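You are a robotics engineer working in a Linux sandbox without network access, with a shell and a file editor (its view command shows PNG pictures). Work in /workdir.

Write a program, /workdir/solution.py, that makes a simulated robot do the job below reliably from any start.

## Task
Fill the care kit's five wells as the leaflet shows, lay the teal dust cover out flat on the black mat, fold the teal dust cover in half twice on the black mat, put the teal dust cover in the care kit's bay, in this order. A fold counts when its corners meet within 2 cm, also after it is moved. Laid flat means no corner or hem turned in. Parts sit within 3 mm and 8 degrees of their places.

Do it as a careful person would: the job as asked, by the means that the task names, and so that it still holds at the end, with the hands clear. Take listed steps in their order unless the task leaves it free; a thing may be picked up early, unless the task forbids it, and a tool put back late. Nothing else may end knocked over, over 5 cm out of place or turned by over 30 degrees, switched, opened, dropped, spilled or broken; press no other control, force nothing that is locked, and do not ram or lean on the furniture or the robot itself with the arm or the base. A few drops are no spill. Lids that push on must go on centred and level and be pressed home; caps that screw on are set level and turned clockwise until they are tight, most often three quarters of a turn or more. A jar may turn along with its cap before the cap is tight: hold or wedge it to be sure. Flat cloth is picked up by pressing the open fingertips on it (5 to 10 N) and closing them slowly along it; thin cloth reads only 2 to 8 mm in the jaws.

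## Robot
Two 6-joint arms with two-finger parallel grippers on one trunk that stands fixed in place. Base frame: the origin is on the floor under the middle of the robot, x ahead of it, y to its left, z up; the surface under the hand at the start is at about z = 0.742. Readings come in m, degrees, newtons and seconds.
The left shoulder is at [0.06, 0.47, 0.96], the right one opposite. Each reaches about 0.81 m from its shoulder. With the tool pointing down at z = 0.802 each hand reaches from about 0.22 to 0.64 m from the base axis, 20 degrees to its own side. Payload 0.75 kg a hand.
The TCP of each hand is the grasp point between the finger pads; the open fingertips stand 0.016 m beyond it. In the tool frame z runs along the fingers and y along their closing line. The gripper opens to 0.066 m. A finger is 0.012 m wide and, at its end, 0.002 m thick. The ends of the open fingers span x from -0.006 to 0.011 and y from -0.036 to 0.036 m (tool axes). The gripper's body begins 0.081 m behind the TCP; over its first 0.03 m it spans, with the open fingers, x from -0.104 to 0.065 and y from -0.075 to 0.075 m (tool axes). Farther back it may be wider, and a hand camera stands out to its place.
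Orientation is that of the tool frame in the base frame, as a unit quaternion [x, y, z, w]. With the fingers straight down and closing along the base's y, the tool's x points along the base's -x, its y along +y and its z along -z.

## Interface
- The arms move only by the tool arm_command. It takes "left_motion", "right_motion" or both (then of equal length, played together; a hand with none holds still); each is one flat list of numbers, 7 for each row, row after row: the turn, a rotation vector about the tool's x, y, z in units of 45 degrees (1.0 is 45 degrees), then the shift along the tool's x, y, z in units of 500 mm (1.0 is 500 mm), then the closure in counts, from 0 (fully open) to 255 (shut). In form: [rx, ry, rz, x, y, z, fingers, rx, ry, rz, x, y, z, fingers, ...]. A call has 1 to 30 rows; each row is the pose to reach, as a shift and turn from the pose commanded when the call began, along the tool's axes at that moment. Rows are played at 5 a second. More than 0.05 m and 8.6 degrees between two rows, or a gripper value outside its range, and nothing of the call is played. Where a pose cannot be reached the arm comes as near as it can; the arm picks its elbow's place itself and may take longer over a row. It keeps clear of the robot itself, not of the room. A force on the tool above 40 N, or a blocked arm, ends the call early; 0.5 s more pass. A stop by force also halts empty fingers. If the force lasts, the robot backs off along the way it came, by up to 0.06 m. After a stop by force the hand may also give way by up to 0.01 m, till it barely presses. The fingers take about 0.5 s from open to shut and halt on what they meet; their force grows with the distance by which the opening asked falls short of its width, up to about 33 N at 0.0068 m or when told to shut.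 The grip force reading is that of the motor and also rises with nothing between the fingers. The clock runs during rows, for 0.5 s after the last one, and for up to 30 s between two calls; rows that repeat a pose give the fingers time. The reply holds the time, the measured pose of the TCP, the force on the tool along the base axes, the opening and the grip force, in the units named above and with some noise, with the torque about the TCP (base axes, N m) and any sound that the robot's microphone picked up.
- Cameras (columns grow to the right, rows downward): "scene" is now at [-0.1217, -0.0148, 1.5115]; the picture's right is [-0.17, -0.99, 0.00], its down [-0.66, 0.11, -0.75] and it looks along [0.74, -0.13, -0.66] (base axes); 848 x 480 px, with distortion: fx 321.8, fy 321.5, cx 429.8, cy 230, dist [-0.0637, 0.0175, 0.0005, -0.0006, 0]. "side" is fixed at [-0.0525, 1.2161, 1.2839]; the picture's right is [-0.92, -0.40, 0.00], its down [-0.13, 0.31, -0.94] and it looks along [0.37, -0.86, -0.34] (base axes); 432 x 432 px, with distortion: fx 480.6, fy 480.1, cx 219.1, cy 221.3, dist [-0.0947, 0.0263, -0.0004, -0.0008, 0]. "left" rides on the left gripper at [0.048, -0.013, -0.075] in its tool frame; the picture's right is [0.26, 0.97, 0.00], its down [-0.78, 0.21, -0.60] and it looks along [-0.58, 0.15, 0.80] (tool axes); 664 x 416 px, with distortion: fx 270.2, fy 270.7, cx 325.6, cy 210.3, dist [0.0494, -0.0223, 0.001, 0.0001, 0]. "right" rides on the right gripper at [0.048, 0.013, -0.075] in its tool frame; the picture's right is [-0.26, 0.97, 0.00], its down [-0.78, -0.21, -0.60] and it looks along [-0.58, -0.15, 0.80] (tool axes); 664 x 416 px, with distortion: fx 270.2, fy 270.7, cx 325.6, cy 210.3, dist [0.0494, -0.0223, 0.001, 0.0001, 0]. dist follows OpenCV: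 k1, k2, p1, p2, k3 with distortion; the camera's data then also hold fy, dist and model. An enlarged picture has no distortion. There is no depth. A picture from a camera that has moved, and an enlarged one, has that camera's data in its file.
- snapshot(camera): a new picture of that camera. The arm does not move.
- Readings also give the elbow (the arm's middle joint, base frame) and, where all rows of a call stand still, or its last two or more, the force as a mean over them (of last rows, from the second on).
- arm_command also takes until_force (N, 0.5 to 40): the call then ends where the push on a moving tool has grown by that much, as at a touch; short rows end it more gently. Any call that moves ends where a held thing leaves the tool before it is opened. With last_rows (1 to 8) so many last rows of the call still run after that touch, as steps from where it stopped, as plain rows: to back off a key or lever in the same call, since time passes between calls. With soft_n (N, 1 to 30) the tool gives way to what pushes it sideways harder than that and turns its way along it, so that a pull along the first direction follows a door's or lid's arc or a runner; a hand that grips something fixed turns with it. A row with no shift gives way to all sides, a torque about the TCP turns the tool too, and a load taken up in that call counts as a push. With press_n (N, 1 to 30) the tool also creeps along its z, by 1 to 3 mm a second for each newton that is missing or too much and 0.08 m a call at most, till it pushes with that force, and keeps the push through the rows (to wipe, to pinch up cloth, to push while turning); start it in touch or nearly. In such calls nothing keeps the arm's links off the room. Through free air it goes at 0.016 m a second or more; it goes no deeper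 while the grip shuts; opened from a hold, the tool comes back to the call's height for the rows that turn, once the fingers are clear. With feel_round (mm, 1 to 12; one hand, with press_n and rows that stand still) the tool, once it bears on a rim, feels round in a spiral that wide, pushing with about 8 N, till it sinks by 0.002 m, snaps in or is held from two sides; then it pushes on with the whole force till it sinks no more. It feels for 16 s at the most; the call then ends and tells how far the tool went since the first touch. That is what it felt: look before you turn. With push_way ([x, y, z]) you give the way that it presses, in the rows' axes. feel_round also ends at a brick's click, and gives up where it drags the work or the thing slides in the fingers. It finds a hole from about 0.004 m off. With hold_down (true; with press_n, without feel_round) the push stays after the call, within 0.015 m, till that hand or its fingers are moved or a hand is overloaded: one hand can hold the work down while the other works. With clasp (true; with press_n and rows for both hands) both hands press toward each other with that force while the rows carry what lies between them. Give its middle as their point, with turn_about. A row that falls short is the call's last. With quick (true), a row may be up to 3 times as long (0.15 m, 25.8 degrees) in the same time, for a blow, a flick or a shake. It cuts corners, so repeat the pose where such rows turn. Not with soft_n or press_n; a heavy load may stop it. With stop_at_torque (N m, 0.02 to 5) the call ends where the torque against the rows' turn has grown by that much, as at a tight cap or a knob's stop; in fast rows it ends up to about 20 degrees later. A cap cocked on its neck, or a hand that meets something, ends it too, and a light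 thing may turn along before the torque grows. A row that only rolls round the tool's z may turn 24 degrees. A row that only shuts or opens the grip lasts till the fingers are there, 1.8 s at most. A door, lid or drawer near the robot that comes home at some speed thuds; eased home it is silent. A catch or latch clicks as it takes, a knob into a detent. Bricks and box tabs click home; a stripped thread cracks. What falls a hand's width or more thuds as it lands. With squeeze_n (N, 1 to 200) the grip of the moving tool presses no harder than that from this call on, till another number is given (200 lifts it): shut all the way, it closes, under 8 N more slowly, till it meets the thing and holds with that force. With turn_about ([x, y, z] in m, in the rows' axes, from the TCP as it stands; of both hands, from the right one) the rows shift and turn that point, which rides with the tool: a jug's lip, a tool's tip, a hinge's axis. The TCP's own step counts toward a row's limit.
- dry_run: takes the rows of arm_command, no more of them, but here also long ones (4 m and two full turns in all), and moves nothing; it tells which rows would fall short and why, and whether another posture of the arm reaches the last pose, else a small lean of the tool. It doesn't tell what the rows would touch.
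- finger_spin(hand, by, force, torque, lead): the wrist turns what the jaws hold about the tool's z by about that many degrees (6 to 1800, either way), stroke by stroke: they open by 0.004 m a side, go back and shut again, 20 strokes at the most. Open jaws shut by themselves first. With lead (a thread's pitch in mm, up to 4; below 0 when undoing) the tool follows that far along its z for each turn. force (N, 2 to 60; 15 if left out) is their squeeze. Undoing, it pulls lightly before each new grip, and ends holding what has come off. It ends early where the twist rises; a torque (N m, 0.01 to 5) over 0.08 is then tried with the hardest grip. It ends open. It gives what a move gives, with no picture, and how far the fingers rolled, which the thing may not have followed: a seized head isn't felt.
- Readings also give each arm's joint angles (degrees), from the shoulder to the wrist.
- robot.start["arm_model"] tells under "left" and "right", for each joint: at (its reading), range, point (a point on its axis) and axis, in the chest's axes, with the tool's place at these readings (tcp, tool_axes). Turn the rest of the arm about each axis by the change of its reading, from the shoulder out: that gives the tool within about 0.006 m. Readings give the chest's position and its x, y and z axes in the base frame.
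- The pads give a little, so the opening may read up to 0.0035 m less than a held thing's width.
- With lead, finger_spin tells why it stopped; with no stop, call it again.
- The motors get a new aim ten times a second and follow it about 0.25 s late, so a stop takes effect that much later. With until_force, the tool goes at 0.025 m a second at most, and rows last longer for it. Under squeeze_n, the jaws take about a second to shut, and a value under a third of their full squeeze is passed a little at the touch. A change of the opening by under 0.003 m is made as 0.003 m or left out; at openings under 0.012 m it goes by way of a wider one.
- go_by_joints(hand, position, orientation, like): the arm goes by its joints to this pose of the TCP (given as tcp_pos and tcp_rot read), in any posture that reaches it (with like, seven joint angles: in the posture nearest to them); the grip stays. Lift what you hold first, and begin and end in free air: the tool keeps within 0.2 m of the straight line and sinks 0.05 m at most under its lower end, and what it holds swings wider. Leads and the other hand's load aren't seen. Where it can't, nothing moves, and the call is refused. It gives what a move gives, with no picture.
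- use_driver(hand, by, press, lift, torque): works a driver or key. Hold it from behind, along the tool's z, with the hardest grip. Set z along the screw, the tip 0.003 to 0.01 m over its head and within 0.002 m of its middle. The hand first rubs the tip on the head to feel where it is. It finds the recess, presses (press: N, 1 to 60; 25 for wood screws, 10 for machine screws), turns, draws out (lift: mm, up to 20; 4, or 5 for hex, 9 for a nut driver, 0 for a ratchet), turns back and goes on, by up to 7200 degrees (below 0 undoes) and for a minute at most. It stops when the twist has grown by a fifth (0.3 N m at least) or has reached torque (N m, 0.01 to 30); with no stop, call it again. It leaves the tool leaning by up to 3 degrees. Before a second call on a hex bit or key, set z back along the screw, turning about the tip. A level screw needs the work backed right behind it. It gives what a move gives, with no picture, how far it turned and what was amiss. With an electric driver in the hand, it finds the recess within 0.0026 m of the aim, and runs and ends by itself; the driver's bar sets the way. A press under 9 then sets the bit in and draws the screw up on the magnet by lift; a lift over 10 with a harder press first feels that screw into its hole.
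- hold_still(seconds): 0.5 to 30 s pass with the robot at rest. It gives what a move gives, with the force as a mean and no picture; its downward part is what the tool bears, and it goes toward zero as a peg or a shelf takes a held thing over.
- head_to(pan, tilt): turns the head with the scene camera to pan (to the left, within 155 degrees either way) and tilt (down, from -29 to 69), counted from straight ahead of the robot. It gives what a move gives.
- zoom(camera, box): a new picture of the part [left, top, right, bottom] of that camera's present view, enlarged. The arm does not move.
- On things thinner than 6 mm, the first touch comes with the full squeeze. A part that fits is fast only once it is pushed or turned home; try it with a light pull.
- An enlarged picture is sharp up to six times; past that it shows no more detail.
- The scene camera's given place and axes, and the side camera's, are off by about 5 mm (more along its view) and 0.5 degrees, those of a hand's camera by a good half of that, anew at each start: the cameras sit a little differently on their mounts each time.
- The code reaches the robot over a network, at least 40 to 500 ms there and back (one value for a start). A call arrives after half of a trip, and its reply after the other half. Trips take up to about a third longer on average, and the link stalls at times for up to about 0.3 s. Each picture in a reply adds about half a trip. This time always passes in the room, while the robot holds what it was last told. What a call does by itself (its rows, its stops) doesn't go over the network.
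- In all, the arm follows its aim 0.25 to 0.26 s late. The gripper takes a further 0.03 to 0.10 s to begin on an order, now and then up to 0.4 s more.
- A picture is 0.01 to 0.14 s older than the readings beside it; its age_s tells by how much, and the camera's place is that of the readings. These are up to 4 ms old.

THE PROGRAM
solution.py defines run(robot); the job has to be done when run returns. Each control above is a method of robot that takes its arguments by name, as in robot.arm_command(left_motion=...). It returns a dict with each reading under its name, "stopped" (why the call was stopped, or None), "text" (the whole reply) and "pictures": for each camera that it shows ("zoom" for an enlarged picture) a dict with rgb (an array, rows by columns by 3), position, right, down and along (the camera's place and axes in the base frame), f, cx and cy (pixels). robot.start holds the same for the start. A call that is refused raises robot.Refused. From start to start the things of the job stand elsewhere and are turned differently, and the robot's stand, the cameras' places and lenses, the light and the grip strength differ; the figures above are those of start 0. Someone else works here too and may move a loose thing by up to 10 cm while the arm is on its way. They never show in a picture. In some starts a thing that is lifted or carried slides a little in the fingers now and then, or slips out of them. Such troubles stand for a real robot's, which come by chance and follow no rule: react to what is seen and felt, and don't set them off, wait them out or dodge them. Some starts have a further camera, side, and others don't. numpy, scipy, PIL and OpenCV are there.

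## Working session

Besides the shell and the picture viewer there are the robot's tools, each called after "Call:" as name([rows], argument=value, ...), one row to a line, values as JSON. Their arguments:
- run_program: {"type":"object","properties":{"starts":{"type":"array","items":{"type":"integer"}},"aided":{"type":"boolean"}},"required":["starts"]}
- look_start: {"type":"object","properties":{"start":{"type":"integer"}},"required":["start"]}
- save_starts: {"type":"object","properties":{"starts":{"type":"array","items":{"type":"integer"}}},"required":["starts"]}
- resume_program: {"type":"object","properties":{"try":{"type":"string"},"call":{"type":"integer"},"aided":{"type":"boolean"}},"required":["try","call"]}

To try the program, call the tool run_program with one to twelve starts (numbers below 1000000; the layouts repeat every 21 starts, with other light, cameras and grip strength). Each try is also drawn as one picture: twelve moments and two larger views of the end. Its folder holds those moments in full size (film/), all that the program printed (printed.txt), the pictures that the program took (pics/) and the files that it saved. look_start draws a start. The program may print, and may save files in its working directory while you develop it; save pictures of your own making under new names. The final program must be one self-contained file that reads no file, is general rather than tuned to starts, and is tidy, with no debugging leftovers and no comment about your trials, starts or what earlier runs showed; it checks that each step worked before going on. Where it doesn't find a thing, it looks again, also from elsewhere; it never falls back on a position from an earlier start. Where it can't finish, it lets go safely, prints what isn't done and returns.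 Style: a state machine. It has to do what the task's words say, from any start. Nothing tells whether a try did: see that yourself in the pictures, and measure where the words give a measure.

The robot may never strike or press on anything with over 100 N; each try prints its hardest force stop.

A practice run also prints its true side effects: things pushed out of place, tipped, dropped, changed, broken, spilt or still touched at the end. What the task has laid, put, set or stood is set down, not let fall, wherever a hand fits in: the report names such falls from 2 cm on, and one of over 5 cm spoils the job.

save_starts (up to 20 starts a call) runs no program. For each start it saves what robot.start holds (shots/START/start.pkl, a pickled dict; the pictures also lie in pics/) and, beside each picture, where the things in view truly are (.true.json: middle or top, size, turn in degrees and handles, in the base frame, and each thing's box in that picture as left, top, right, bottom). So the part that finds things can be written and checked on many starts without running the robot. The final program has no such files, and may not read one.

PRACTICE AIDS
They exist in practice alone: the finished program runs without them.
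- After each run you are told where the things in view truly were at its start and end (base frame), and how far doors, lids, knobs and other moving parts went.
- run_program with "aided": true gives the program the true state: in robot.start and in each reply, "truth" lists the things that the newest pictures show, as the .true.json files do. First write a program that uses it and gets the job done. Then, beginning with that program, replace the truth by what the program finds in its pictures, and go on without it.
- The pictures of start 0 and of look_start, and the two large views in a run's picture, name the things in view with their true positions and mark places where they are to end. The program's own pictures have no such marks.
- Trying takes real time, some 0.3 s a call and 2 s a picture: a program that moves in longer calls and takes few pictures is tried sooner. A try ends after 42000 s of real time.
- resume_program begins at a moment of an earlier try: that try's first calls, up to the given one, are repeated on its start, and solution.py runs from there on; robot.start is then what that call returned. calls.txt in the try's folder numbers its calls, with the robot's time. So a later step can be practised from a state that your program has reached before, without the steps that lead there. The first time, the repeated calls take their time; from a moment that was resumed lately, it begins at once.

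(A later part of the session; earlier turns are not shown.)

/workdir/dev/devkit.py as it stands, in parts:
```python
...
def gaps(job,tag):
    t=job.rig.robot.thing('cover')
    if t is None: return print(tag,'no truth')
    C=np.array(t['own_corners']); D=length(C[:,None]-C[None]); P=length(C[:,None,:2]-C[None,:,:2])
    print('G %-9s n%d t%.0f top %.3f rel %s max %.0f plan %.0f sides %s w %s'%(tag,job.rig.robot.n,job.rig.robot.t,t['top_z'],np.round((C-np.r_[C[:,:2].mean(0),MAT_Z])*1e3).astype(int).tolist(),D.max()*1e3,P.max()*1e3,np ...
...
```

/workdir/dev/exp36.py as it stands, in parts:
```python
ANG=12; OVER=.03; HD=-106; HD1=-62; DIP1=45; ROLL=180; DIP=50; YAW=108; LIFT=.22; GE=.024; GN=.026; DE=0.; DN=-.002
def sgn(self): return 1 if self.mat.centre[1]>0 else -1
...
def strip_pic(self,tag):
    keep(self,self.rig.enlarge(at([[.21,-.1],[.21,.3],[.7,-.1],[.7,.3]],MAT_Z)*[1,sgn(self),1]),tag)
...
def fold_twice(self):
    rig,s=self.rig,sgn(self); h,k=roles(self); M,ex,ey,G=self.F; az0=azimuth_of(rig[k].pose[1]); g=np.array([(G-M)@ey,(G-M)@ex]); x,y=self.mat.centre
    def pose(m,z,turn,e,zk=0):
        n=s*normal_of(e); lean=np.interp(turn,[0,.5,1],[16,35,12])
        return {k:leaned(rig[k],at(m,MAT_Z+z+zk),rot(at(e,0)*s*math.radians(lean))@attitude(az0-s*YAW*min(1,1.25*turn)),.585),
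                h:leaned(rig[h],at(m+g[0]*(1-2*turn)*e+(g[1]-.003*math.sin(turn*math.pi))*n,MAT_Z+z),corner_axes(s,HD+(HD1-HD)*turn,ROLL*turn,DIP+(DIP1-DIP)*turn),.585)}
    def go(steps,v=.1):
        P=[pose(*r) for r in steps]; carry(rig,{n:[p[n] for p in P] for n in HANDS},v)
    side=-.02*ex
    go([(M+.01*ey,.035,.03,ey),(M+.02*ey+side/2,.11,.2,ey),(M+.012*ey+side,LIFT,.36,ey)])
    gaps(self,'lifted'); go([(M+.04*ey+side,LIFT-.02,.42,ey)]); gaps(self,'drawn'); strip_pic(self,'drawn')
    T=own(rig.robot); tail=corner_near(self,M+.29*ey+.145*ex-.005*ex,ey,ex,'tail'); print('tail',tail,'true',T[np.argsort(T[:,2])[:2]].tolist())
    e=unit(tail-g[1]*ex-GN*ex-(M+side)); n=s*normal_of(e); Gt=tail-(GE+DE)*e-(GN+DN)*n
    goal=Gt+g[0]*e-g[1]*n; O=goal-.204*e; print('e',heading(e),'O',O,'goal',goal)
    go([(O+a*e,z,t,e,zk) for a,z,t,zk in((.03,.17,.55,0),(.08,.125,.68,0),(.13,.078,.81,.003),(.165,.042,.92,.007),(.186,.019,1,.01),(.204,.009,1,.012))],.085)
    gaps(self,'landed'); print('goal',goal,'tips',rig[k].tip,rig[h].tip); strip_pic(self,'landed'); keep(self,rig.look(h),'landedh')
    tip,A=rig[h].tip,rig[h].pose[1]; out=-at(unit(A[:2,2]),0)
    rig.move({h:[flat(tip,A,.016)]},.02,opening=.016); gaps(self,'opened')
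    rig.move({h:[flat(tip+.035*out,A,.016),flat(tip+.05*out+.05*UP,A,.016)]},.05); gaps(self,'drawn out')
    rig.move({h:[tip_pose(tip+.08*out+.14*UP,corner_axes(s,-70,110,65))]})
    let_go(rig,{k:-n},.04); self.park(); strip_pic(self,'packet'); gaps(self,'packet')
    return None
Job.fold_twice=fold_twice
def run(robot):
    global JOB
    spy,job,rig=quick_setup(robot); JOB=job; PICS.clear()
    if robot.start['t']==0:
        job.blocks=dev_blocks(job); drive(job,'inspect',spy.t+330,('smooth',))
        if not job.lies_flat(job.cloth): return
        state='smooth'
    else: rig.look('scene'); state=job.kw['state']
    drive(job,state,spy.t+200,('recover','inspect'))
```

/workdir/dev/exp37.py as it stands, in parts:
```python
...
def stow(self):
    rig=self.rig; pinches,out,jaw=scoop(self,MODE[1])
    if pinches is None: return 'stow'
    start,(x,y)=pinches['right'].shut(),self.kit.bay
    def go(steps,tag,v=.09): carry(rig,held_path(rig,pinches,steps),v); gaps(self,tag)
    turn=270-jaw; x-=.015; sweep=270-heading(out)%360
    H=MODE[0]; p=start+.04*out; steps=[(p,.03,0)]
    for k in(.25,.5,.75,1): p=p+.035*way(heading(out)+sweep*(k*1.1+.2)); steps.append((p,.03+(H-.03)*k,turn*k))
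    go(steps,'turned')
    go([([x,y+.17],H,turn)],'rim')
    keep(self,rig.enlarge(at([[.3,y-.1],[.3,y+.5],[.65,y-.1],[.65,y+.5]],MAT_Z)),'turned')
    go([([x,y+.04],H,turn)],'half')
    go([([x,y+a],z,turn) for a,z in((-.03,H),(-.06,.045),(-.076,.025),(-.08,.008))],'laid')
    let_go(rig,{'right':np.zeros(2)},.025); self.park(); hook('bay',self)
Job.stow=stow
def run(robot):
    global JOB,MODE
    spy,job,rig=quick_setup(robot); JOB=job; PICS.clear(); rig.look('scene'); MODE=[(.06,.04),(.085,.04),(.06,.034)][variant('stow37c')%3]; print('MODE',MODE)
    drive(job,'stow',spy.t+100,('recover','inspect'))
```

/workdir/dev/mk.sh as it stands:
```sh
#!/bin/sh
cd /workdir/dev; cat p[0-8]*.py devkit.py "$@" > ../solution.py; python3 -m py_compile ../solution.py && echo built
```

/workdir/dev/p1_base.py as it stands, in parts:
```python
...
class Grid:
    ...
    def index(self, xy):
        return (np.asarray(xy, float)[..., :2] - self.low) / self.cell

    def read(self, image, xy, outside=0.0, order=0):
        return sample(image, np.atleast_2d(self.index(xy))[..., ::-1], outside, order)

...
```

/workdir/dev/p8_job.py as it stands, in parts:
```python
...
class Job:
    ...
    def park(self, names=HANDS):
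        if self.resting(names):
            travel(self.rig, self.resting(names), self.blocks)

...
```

View /workdir/pics/a.png

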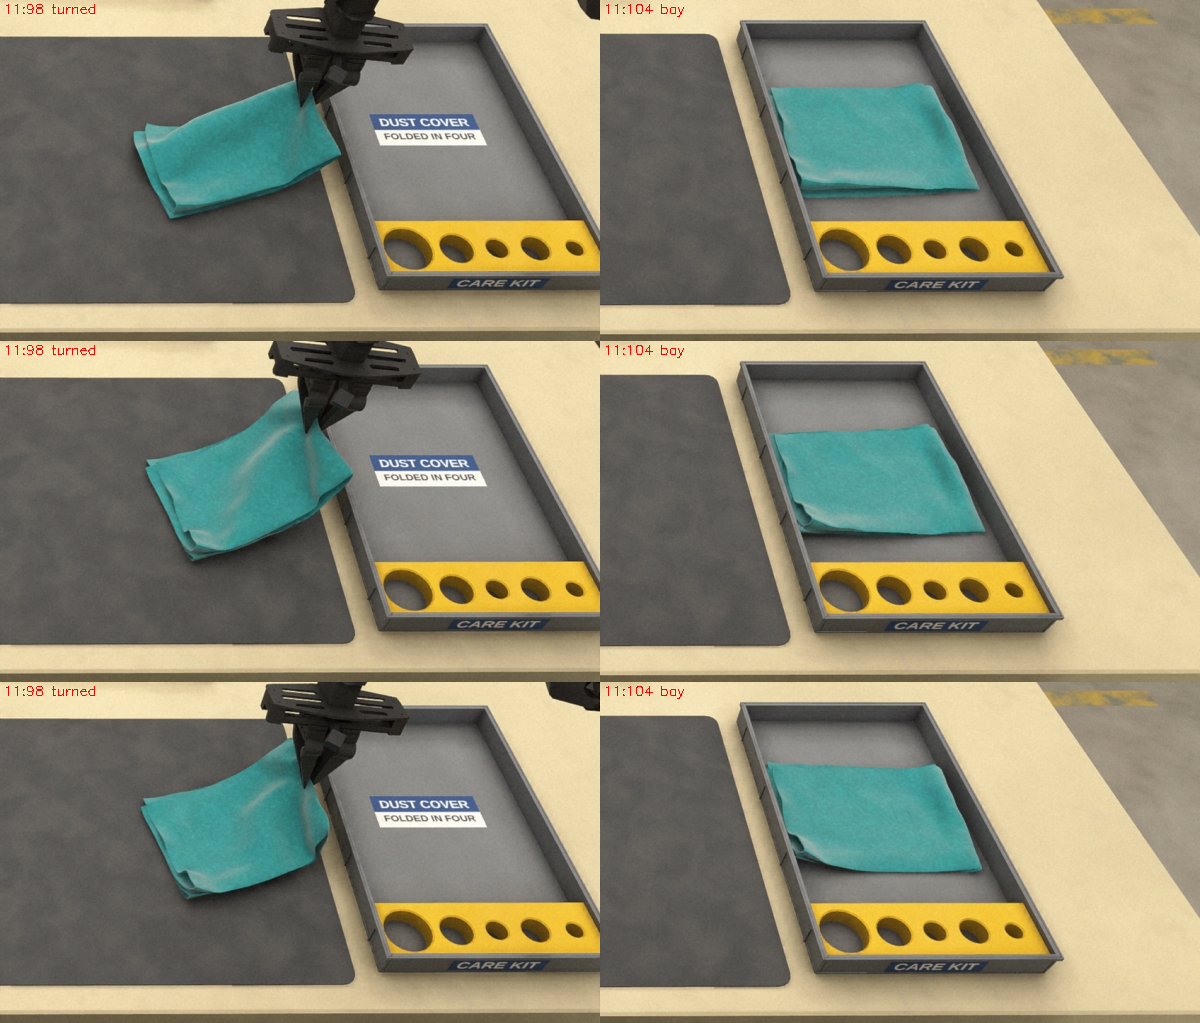

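```bash
cd /workdir/dev
python3 - <<'E'
a=open('exp36.py').read(); b=open('exp37.py').read()
run=a[a.index('def run('):]; a=a[:a.index('def run(')]; b=b[:b.index('def run(')]
a=a.replace("LIFT=.22;","LIFT=.232;").replace("strip_pic(self,'packet'); gaps(self,'packet')\n    return None","[None]\n    return 'stow'").replace("self.park(); [None]","self.park()")
a=a.replace("(.204,.009,1,.012)","(.204,.009,1,.015)").replace("(.186,.019,1,.01)","(.186,.019,1,.012)")
b=b.replace("x-=.015","x-=.025").replace("(-.06,.045),(-.076,.025),(-.08,.008)","(-.07,.048),(-.088,.025),(-.092,.008)")
open('exp38.py','w').write(a+"MODE=(.07,.035)\n"+b+run.replace("spy.t+200","spy.t+220"))
E
sed -i 's/G\[.corner_near.\]=lambda self,guess,\*a:guess/G["corner_near"]=lambda self,guess,*a:guess-(.01*a[0] if a[2]=="tail" else 0)/' mock34.py
python3 mock34.py exp38.py "(.12,-.18)" 2>&1 | grep -E "fold_twice t|reach"; ./mk.sh exp38.py
```

```text
   fold_twice t73 gap 6 between 38 deck 0.029 left 5 left dq4 0.15 q5 0.45 q6 2.57 q4 1.84 lean 45 right dq4 0.11 q5 0.48 q6 2.33 q4 0.56 lean 46
   fold_twice t73 gap 6 between 38 deck 0.029 right 5 left dq4 0.11 q5 0.48 q6 2.33 q4 0.56 lean 46 right dq4 0.15 q5 0.45 q6 2.57 q4 1.84 lean 45
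built
```

Call:
run_program(starts=[19,20,1,2,3,6,12,13], aided=true)

```text
start 19: the program ran to its end; ended at 388 s after 180 calls; force stops 0; side effects: none; picture: runs/082_start19/film.png
truly, at the start (base frame, m): small grease tub middle [0.446, 0.438, 0.764], turned 120.0 degrees; oil dropper bottle middle [0.554, 0.47, 0.789], turned -43.0 degrees; spare tap tube middle [0.388, 0.504, 0.784], turned -91.0 degrees; push grease gun middle [0.296, 0.484, 0.789], turned -16.0 degrees; fuse vial middle [0.341, 0.549, 0.768], turned 14.0 degrees; teal dust cover middle [0.533, 0.155, 0.767], its own corners [[0.57, 0.204, 0.743], [0.64, 0.137, 0.744], [0.549, 0.209, 0.81], [0.371, 0.154, 0.743]], 20% lying open; black mat top [0.48, 0.12, 0.742], turned -90.0 degrees; care kit's bay top [0.515, -0.275, 0.744], turned -90.0 degrees; care kit case middle [0.482, -0.275, 0.757], turned -90.0 degrees
truly, at the end (base frame, m): small grease tub middle [0.446, 0.438, 0.764], turned 120.0 degrees; oil dropper bottle middle [0.554, 0.47, 0.789], turned -43.0 degrees; spare tap tube middle [0.388, 0.504, 0.784], turned -91.0 degrees; push grease gun middle [0.296, 0.484, 0.789], turned -16.0 degrees; fuse vial middle [0.341, 0.549, 0.768], turned 14.0 degrees; teal dust cover middle [0.468, 0.116, 0.744], its own corners [[0.618, -0.103, 0.754], [0.311, -0.091, 0.751], [0.326, 0.345, 0.743], [0.628, 0.319, 0.744]], 96% lying open; black mat top [0.48, 0.12, 0.742], turned -90.0 degrees; care kit's bay top [0.518, -0.286, 0.744], turned -92.0 degrees; care kit case middle [0.485, -0.285, 0.757], turned -92.0 degrees; care kit leaflet middle [0.847, 0.185, 0.873], turned -101.0 degrees

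start 20: the program ran to its end; ended at 318 s after 161 calls; force stops 0; side effects: none; picture: runs/082_start20/film.png
truly, at the start (base frame, m): small grease tub middle [0.364, 0.237, 0.764], turned -119.0 degrees; oil dropper bottle middle [0.635, 0.226, 0.789], turned 132.0 degrees; spare tap tube middle [0.449, 0.205, 0.784], turned -115.0 degrees; push grease gun middle [0.296, 0.43, 0.789], turned 84.0 degrees; fuse vial middle [0.289, 0.202, 0.768], turned 37.0 degrees; teal dust cover middle [0.46, -0.155, 0.764], its own corners [[0.485, -0.097, 0.743], [0.571, -0.148, 0.743], [0.357, -0.237, 0.758], [0.312, -0.182, 0.743]], 21% lying open; black mat top [0.48, -0.08, 0.742], turned -90.0 degrees; care kit's bay top [0.515, -0.475, 0.744], turned -90.0 degrees
truly, at the end (base frame, m): small grease tub middle [0.364, 0.237, 0.764], turned -119.0 degrees; oil dropper bottle middle [0.635, 0.226, 0.789], turned 132.0 degrees; spare tap tube middle [0.449, 0.205, 0.784], turned -115.0 degrees; push grease gun middle [0.296, 0.43, 0.789], turned 84.0 degrees; fuse vial middle [0.289, 0.202, 0.768], turned 37.0 degrees; teal dust cover middle [0.489, -0.486, 0.75], its own corners [[0.547, -0.376, 0.765], [0.523, -0.496, 0.762], [0.575, -0.376, 0.745], [0.58, -0.377, 0.745]], 27% lying open; black mat top [0.48, -0.08, 0.742], turned -90.0 degrees; care kit's bay top [0.515, -0.475, 0.744], turned -90.0 degrees; care kit case middle [0.482, -0.475, 0.757], turned -90.0 degrees

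start 1: the program ran to its end; ended at 256 s after 116 calls; force stops 0; side effects: none; picture: runs/082_start1/film.png
truly, at the start (base frame, m): small grease tub middle [0.551, 0.331, 0.765], turned -171.0 degrees; oil dropper bottle middle [0.507, 0.396, 0.789], turned 150.0 degrees; spare tap tube middle [0.313, 0.494, 0.784], turned -66.0 degrees; push grease gun middle [0.388, 0.386, 0.789], turned -175.0 degrees; fuse vial middle [0.573, 0.502, 0.768], turned -5.0 degrees; teal dust cover middle [0.497, 0.06, 0.762], its own corners [[0.512, 0.115, 0.743], [0.608, 0.097, 0.743], [0.414, 0.062, 0.754], [0.345, 0.026, 0.743]], 21% lying open; black mat top [0.48, 0.07, 0.742], turned -90.0 degrees; care kit's bay top [0.515, -0.325, 0.744], turned -90.0 degrees; care kit case middle [0.482, -0.325, 0.757], turned -90.0 degrees
truly, at the end (base frame, m): small grease tub middle [0.553, 0.334, 0.765], turned -171.0 degrees; oil dropper bottle middle [0.507, 0.396, 0.789], turned 150.0 degrees; spare tap tube middle [0.313, 0.494, 0.784], turned -66.0 degrees; push grease gun middle [0.388, 0.386, 0.789], turned -175.0 degrees; fuse vial middle [0.573, 0.502, 0.768], turned -5.0 degrees; teal dust cover middle [0.481, -0.325, 0.749], its own corners [[0.421, -0.24, 0.749], [0.424, -0.231, 0.757], [0.397, -0.219, 0.749], [0.394, -0.227, 0.759]], 27% lying open; black mat top [0.48, 0.07, 0.742], turned -90.0 degrees; care kit's bay top [0.517, -0.336, 0.744], turned -93.0 degrees; care kit case middle [0.484, -0.335, 0.757], turned -93.0 degrees

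start 2: the program ran to its end; ended at 345 s after 129 calls; force stops 0; side effects: kit cover is still touched; picture: runs/082_start2/film.png
truly, at the start (base frame, m): small grease tub middle [0.314, 0.096, 0.764], turned -86.0 degrees; oil dropper bottle middle [0.376, 0.255, 0.789], turned -178.0 degrees; spare tap tube middle [0.378, 0.164, 0.784], turned -102.0 degrees; push grease gun middle [0.469, 0.33, 0.789], turned 18.0 degrees; fuse vial middle [0.549, 0.128, 0.768], turned 152.0 degrees; teal dust cover middle [0.489, -0.123, 0.767], its own corners [[0.524, -0.077, 0.743], [0.592, -0.155, 0.743], [0.504, -0.099, 0.806], [0.324, -0.089, 0.743]], 21% lying open; black mat top [0.48, -0.18, 0.742], turned -90.0 degrees; care kit's bay top [0.515, -0.575, 0.744], turned -90.0 degrees; care kit case middle [0.482, -0.575, 0.757], turned -90.0 degrees; care kit leaflet middle [0.801, -0.129, 0.873], turned -92.0 degrees
truly, at the end (base frame, m): small grease tub middle [0.31, 0.112, 0.764], turned -25.0 degrees; oil dropper bottle middle [0.376, 0.255, 0.789], turned -178.0 degrees; spare tap tube middle [0.378, 0.164, 0.784], turned -102.0 degrees; push grease gun middle [0.469, 0.33, 0.789], turned 18.0 degrees; fuse vial middle [0.55, 0.128, 0.768], turned 149.0 degrees; teal dust cover middle [0.519, -0.117, 0.751], its own corners [[0.356, -0.293, 0.779], [0.614, -0.346, 0.746], [0.492, 0.029, 0.744], [0.445, 0.086, 0.797]], 65% lying open; black mat top [0.48, -0.18, 0.742], turned -90.0 degrees; care kit's bay top [0.515, -0.575, 0.744], turned -90.0 degrees; care kit case middle [0.482, -0.575, 0.757], turned -90.0 degrees; care kit leaflet middle [0.801, -0.129, 0.873], turned -92.0 degrees

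start 3: the program ran to its end; ended at 234 s after 97 calls; force stops 0; side effects: kit cover is still touched; picture: runs/082_start3/film.png
truly, at the start (base frame, m): small grease tub middle [0.44, 0.466, 0.764], turned 74.0 degrees; oil dropper bottle middle [0.327, 0.223, 0.789], turned 61.0 degrees; spare tap tube middle [0.359, 0.294, 0.784], turned -77.0 degrees; push grease gun middle [0.532, 0.251, 0.789], turned 36.0 degrees; fuse vial middle [0.407, 0.275, 0.768], turned -98.0 degrees; teal dust cover middle [0.46, -0.152, 0.767], its own corners [[0.502, -0.112, 0.743], [0.579, -0.156, 0.743], [0.43, -0.1, 0.767], [0.304, -0.143, 0.743]], 20% lying open; black mat top [0.48, -0.08, 0.742], turned -90.0 degrees; care kit's bay top [0.515, -0.475, 0.744], turned -90.0 degrees
truly, at the end (base frame, m): small grease tub middle [0.44, 0.466, 0.764], turned 74.0 degrees; oil dropper bottle middle [0.327, 0.223, 0.789], turned 61.0 degrees; spare tap tube middle [0.359, 0.294, 0.784], turned -77.0 degrees; push grease gun middle [0.532, 0.251, 0.789], turned 36.0 degrees; fuse vial middle [0.407, 0.275, 0.768], turned -98.0 degrees; teal dust cover middle [0.397, -0.044, 0.814], its own corners [[0.255, -0.063, 0.859], [0.221, -0.01, 0.854], [0.54, -0.178, 0.744], [0.529, -0.188, 0.743]], 31% lying open; black mat top [0.48, -0.08, 0.742], turned -90.0 degrees; care kit's bay top [0.515, -0.475, 0.744], turned -90.0 degrees; care kit case middle [0.482, -0.475, 0.757], turned -90.0 degrees

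start 6: the program ran to its end; ended at 204 s after 81 calls; force stops 0; side effects: kit cover is still touched; picture: runs/082_start6/film.png
truly, at the start (base frame, m): small grease tub middle [0.476, 0.448, 0.764], turned -158.0 degrees; oil dropper bottle middle [0.375, 0.445, 0.789], turned -63.0 degrees; spare tap tube middle [0.349, 0.532, 0.784], turned -112.0 degrees; push grease gun middle [0.523, 0.556, 0.789], turned 86.0 degrees; fuse vial middle [0.319, 0.467, 0.768], turned -177.0 degrees; teal dust cover middle [0.497, 0.111, 0.766], its own corners [[0.535, 0.154, 0.743], [0.608, 0.08, 0.745], [0.532, 0.127, 0.809], [0.351, 0.154, 0.743]], 18% lying open; black mat top [0.48, 0.12, 0.742], turned -90.0 degrees; care kit's bay top [0.515, -0.275, 0.744], turned -90.0 degrees; care kit case middle [0.482, -0.275, 0.757], turned -90.0 degrees
truly, at the end (base frame, m): small grease tub middle [0.476, 0.448, 0.764], turned -158.0 degrees; oil dropper bottle middle [0.375, 0.445, 0.789], turned -63.0 degrees; spare tap tube middle [0.349, 0.532, 0.784], turned -112.0 degrees; push grease gun middle [0.523, 0.556, 0.789], turned 86.0 degrees; fuse vial middle [0.319, 0.467, 0.768], turned -177.0 degrees; teal dust cover middle [0.391, 0.057, 0.815], its own corners [[0.258, 0.064, 0.865], [0.227, -0.016, 0.838], [0.538, 0.184, 0.743], [0.53, 0.192, 0.743]], 31% lying open; black mat top [0.48, 0.12, 0.742], turned -90.0 degrees; care kit's bay top [0.517, -0.283, 0.744], turned -92.0 degrees; care kit case middle [0.484, -0.282, 0.757], turned -92.0 degrees

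start 12: the program ran to its end; ended at 219 s after 90 calls; force stops 0; side effects: kit cover is still touched; picture: runs/082_start12/film.png
truly, at the start (base frame, m): small grease tub middle [0.497, 0.286, 0.764], turned -96.0 degrees; oil dropper bottle middle [0.426, 0.233, 0.789], turned -78.0 degrees; spare tap tube middle [0.369, 0.347, 0.784], turned -106.0 degrees; push grease gun middle [0.641, 0.233, 0.789], turned -95.0 degrees; fuse vial middle [0.444, 0.296, 0.768], turned 12.0 degrees; teal dust cover middle [0.49, -0.142, 0.766], its own corners [[0.509, -0.081, 0.743], [0.598, -0.139, 0.743], [0.477, -0.097, 0.805], [0.331, -0.162, 0.743]], 20% lying open; black mat top [0.48, -0.08, 0.742], turned -90.0 degrees; care kit's bay top [0.515, -0.475, 0.744], turned -90.0 degrees; care kit case middle [0.482, -0.475, 0.757], turned -90.0 degrees
truly, at the end (base frame, m): small grease tub middle [0.497, 0.286, 0.764], turned -96.0 degrees; oil dropper bottle middle [0.426, 0.233, 0.789], turned -78.0 degrees; spare tap tube middle [0.369, 0.347, 0.784], turned -106.0 degrees; push grease gun middle [0.641, 0.233, 0.789], turned -95.0 degrees; fuse vial middle [0.444, 0.296, 0.768], turned 12.0 degrees; teal dust cover middle [0.395, -0.043, 0.813], its own corners [[0.243, -0.06, 0.851], [0.213, -0.011, 0.842], [0.54, -0.178, 0.743], [0.534, -0.184, 0.743]], 31% lying open; black mat top [0.48, -0.08, 0.742], turned -90.0 degrees; care kit's bay top [0.515, -0.475, 0.744], turned -90.0 degrees; care kit case middle [0.482, -0.475, 0.757], turned -90.0 degrees

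start 13: the program ran to its end; ended at 249 s after 104 calls; force stops 0; side effects: none; picture: runs/082_start13/film.png
truly, at the start (base frame, m): small grease tub middle [0.448, 0.451, 0.764], turned -99.0 degrees; oil dropper bottle middle [0.595, 0.437, 0.789], turned -134.0 degrees; spare tap tube middle [0.376, 0.465, 0.784], turned -88.0 degrees; push grease gun middle [0.296, 0.527, 0.789], turned -120.0 degrees; fuse vial middle [0.546, 0.397, 0.768], turned -160.0 degrees; teal dust cover middle [0.494, 0.182, 0.765], its own corners [[0.528, 0.222, 0.743], [0.587, 0.145, 0.747], [0.503, 0.224, 0.805], [0.339, 0.209, 0.743]], 19% lying open; black mat top [0.48, 0.12, 0.742], turned -90.0 degrees; care kit's bay top [0.515, -0.275, 0.744], turned -90.0 degrees; care kit case middle [0.482, -0.275, 0.757], turned -90.0 degrees
truly, at the end (base frame, m): small grease tub middle [0.448, 0.451, 0.764], turned -99.0 degrees; oil dropper bottle middle [0.595, 0.437, 0.789], turned -134.0 degrees; spare tap tube middle [0.376, 0.465, 0.784], turned -88.0 degrees; push grease gun middle [0.296, 0.527, 0.789], turned -120.0 degrees; fuse vial middle [0.546, 0.397, 0.768], turned -160.0 degrees; teal dust cover middle [0.48, -0.279, 0.748], its own corners [[0.42, -0.186, 0.749], [0.42, -0.198, 0.749], [0.389, -0.175, 0.747], [0.394, -0.174, 0.745]], 28% lying open; black mat top [0.48, 0.12, 0.742], turned -90.0 degrees; care kit's bay top [0.518, -0.284, 0.744], turned -92.0 degrees
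```

```bash
cd /workdir/dev; for s in 19 20 1 2 3 6 12 13; do echo "--- $s"; f=../runs/082_start$s/out.txt; grep -E "^G (smoothed|laid|gripped|drawn |landed|packet|bay|rim)|reply|TROUBLE|SLIP|Error|^C0|^tail|END|force on" $f | cut -c1-185 | sed 's/top [0-9.]* rel//; s/open .*//' ; done
```

```text
--- 19
tail Tip(point=array([0.4526, 0.0621]), inward=array([0.4128, 0.9108]), angle=np.float64(101.37032393902123), clutter=0.2203603833913803) reach 0.377015697282341
tail Tip(point=array([0.4331, 0.1734]), inward=array([ 0.4412, -0.8974]), angle=np.float64(106.74113565607573), clutter=0.2975880801677704) reach 0.48651395646193324
tail Tip(point=array([0.4712, 0.0972]), inward=array([-0.0507, -0.9987]), angle=np.float64(116.41316208839709), clutter=0.03330693393945694) reach 0.4130749412738306
== END inspect 180 388.4
--- 20
tail Tip(point=array([ 0.4543, -0.0141]), inward=array([ 0.495 , -0.8689]), angle=np.float64(115.87323706386975), clutter=0.1689557135105133) reach 0.39035889769639354
== END smooth 104 196.2
G smoothed  n110 t211  [[-149, 224, 2], [146, 203, 13], [153, -217, 6], [-152, -211, 1]] max 535 plan 534 sides [296 420 305 435] w [0.0, 0.0]
G laid      n121 t242  [[-218, 33, -6], [-202, 47, -13], [215, -33, 1], [207, -47, 1]] max 438 plan 438 sides [ 22 425  16 433] w [2.5, 2.7]
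C0 [ 0.2278 -0.1527] C [ 0.2272 -0.1506] G [ 0.2559 -0.1299] 
G gripped   n132 t257  [[-202, 36, 17], [-202, 58, 1], [205, -40, 1], [198, -53, 1]] max 419 plan 419 sides [ 27 419  15 410] w [2.5, 7.8]
G drawn     n134 t262  [[-122, 9, 234], [-142, 93, 102], [137, -46, 1], [128, -56, 1]] max 353 plan 312 sides [158 328  13 348] w [2.5, 7.0]
tail [ 0.5493 -0.1773] true [[0.532, -0.179, 0.743], [0.541, -0.169, 0.743]]
G landed    n137 t267  [[29, -3, 15], [-78, 64, 22], [29, -26, 1], [20, -36, 1]] max 142 plan 140 sides [126 141  13  37] w [2.5, 2.2]
G drawn out n141 t270  [[29, 1, 25], [-76, 63, 20], [27, -27, 1], [18, -38, 1]] max 139 plan 138 sides [122 138  14  47] w [2.5, 15.7]
G packet    n146 t282  [[31, 2, 25], [-78, 63, 20], [28, -26, 1], [19, -37, 1]] max 141 plan 139 sides [125 140  14  47] w [40.0, 15.7]
G rim       n154 t308  [[-14, 26, 20], [-14, -88, 35], [10, 31, 1], [19, 30, 1]] max 127 plan 123 sides [115 126   9  38] w [40.0, 3.6]
G laid      n157 t313  [[-8, 31, 22], [-33, -93, 21], [18, 31, 3], [23, 30, 3]] max 136 plan 135 sides [126 135   5  36] w [40.0, 3.8]
G bay       n161 t318  [[-9, 30, 23], [-33, -90, 20], [19, 30, 3], [24, 29, 3]] max 133 plan 132 sides [122 132   5  39] w [40.0, 24.8]
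== END None 161 318.3
--- 1
tail Tip(point=array([ 0.4419, -0.0221]), inward=array([0.5088, 0.8609]), angle=np.float64(99.8981859941118), clutter=0.022109314799308777) reach 0.4078645819934387
== END smooth 55 122.9
G smoothed  n61 t139  [[-155, -221, 1], [145, -201, 1], [154, 205, 6], [-145, 216, 8]] max 526 plan 526 sides [301 406 299 437] w [0.0, 0.0]
G laid      n72 t173  [[-216, -54, -6], [-207, -39, -7], [217, 43, 2], [205, 52, 12]] max 444 plan 444 sides [ 18 432  18 435] w [2.4, 2.4]
C0 [0.2211 0.1522] C [0.214 0.142] G [0.2428 0.1215] 
G gripped   n85 t192  [[-207, -50, 20], [-200, -44, 26], [209, 44, 2], [197, 52, 13]] max 427 plan 426 sides [ 11 419  18 417] w [2.2, 2.4]
G drawn     n87 t197  [[-125, -41, 232], [-126, -30, 234], [132, 32, 2], [118, 39, 13]] max 353 plan 267 sides [ 11 352  19 337] w [2.2, 2.4]
tail [0.5415 0.1737] true [[0.538, 0.179, 0.744], [0.524, 0.186, 0.755]]
G landed    n90 t203  [[-5, -16, 23], [-9, -12, 30], [14, 12, 1], [2, 17, 13]] max 44 plan 34 sides [ 9 44 18 35] w [2.4, 2.4]
G drawn out n94 t207  [[-7, -14, 8], [8, -16, 13], [4, 12, 1], [-6, 17, 12]] max 36 plan 36 sides [16 31 16 31] w [16.3, 2.4]
G packet    n101 t221  [[-7, -13, 8], [8, -15, 11], [4, 12, 1], [-6, 17, 11]] max 35 plan 35 sides [15 29 15 30] w [16.3, 39.6]
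G rim       n109 t244  [[15, -6, 5], [12, 6, 12], [-12, 5, 2], [-14, -5, 15]] max 31 plan 29 sides [14 26 17 31] w [16.3, 8.2]
G laid      n112 t249  [[12, -12, 7], [15, -2, 15], [-12, 10, 7], [-15, 2, 17]] max 33 plan 33 sides [13 31 13 32] w [16.3, 8.2]
G bay       n116 t255  [[12, -11, 7], [15, -2, 15], [-12, 10, 7], [-15, 2, 17]] max 32 plan 32 sides [12 31 13 32] w [16.3, 25.2]
== END None 116 255.1
--- 2
tail Tip(point=array([ 0.4638, -0.1413]), inward=array([0.7294, 0.6841]), angle=np.float64(105.60194325533391), clutter=0.25519734621047974) reach 0.4525312708614424
tail Tip(point=array([ 0.4751, -0.0582]), inward=array([ 0.5011, -0.8654]), angle=np.float64(136.7108614405126), clutter=0.2682649493217468) reach 0.4245235246723856
== END lay_out 129 345.3
--- 3
tail Tip(point=array([0.4666, 0.0337]), inward=array([ 0.4839, -0.8751]), angle=np.float64(103.45426745379591), clutter=0.21768932044506073) reach 0.41955941123450347
== END smooth 68 165.5
G smoothed  n74 t181  [[-158, 218, 6], [145, 212, 11], [163, -209, 6], [-152, -221, 1]] max 534 plan 534 sides [303 421 315 439] w [0.0, 0.0]
G laid      n85 t213  [[-217, 38, 4], [-209, 45, -14], [216, -34, 1], [210, -49, 1]] max 439 plan 439 sides [ 21 433  16 436] w [2.3, 2.5]
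C0 [ 0.2178 -0.1518] C [ 0.2185 -0.1483] G [ 0.2474 -0.1279] 
   [reply] 92 right hand out of reach, approached as far as the arm can: row 4 (row 4: the arm would meet the robot's body; short by 0.007 m and 0.0 degrees)
G gripped   n96 t230  [[-217, 41, 4], [-208, 46, -15], [215, -37, 2], [209, -50, 1]] max 439 plan 439 sides [ 22 431  15 436] w [2.3, 0.0]
SLIP the load slipped out of the fingers
== END recover 97 234.4
--- 6
tail Tip(point=array([0.467 , 0.0104]), inward=array([0.6454, 0.7639]), angle=np.float64(105.78936467738691), clutter=0.09917401522397995) reach 0.4076213167448501
== END smooth 52 128.9
G smoothed  n58 t146  [[-160, -210, 1], [143, -221, 4], [162, 203, 3], [-146, 227, 1]] max 533 plan 533 sides [303 424 309 437] w [0.0, 0.0]
G laid      n69 t182  [[-210, -52, -20], [-207, -43, -23], [211, 42, 1], [206, 53, 1]] max 432 plan 431 sides [ 10 427  12 430] w [2.6, 2.2]
C0 [0.2133 0.153 ] C [0.2058 0.1423] G [0.2346 0.1217] 
   [reply] 76 left hand out of reach, approached as far as the arm can: row 4 (row 4: the arm would meet the robot's body; short by 0.006 m and 0.0 degrees)
G gripped   n80 t200  [[-209, -51, -21], [-207, -44, -24], [211, 43, 1], [205, 52, 1]] max 431 plan 430 sides [  9 427  12 427] w [0.0, 2.2]
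SLIP the load slipped out of the fingers
== END recover 81 204.1
--- 12
tail Tip(point=array([ 0.4342, -0.0097]), inward=array([ 0.1246, -0.9922]), angle=np.float64(105.87986653364666), clutter=0.2157711684703827) reach 0.3906481993054218
== END smooth 57 136.8
G smoothed  n63 t154  [[-162, 215, 1], [153, 218, 2], [162, -210, 2], [-152, -223, 1]] max 536 plan 536 sides [315 428 314 438] w [0.0, 0.0]
G laid      n76 t192  [[-214, 39, -15], [-212, 41, -19], [215, -34, 1], [211, -45, 1]] max 435 plan 435 sides [  5 434  11 433] w [2.4, 2.7]
C0 [ 0.2144 -0.1505] C [ 0.2114 -0.1478] G [ 0.2403 -0.1275] 
   [reply] 85 right hand out of reach, approached as far as the arm can: row 8 (row 8: the arm would meet the robot's body; short by 0.013 m and 0.0 degrees)
G gripped   n89 t214  [[-213, 39, -16], [-211, 41, -20], [214, -36, 1], [210, -45, 1]] max 434 plan 434 sides [  5 432  10 432] w [2.4, 0.0]
SLIP the load slipped out of the fingers
== END recover 90 218.3
--- 13
tail Tip(point=array([ 0.3948, -0.0561]), inward=array([0.2949, 0.9555]), angle=np.float64(102.9071514702136), clutter=0.03939095512032509) reach 0.48961507892886125
== END smooth 47 122.8
G smoothed  n53 t139  [[151, -209, 1], [-157, -221, 9], [-151, 216, 1], [155, 215, 11]] max 536 plan 536 sides [308 437 306 424] w [0.0, 0.0]
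G laid      n64 t174  [[-212, -43, -11], [-216, -36, -1], [212, 47, 2], [217, 33, 1]] max 438 plan 438 sides [ 13 436  15 436] w [2.6, 2.3]
C0 [0.2221 0.1534] C [0.2221 0.1509] G [0.2509 0.1302] 
G gripped   n75 t190  [[-210, -40, 14], [-200, -41, 28], [203, 48, 1], [208, 34, 1]] max 425 plan 424 sides [ 17 414  15 425] w [7.5, 2.3]
G drawn     n77 t195  [[-128, -46, 226], [-127, -38, 233], [124, 48, 1], [131, 36, 1]] max 355 plan 272 sides [ 11 352  14 353] w [2.3, 2.3]
tail [0.5471 0.1839] true [[0.539, 0.191, 0.743], [0.532, 0.203, 0.743]]
G landed    n80 t200  [[-1, -21, 17], [-11, -15, 24], [2, 23, 2], [9, 12, 2]] max 47 plan 44 sides [14 46 13 38] w [2.3, 2.3]
G drawn out n84 t204  [[7, -16, 5], [-5, -16, 5], [-4, 22, 2], [3, 12, 1]] max 40 plan 40 sides [12 38 12 29] w [16.1, 2.3]
G packet    n89 t217  [[6, -16, 5], [-6, -17, 5], [-4, 21, 2], [2, 11, 1]] max 38 plan 38 sides [12 38 12 28] w [16.1, 40.0]
G rim       n97 t238  [[11, 2, 5], [17, 0, 5], [-17, -4, 2], [-10, 2, 1]] max 34 plan 34 sides [ 6 34  9 21] w [16.1, 3.1]
G laid      n100 t243  [[14, -3, 7], [14, -15, 7], [-17, 9, 5], [-12, 9, 3]] max 39 plan 39 sides [12 39  5 29] w [16.1, 3.1]
G bay       n104 t249  [[14, -3, 7], [14, -15, 7], [-17, 8, 5], [-12, 9, 3]] max 39 plan 39 sides [12 39  5 29] w [16.1, 25.0]
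== END None 104 249.1
```

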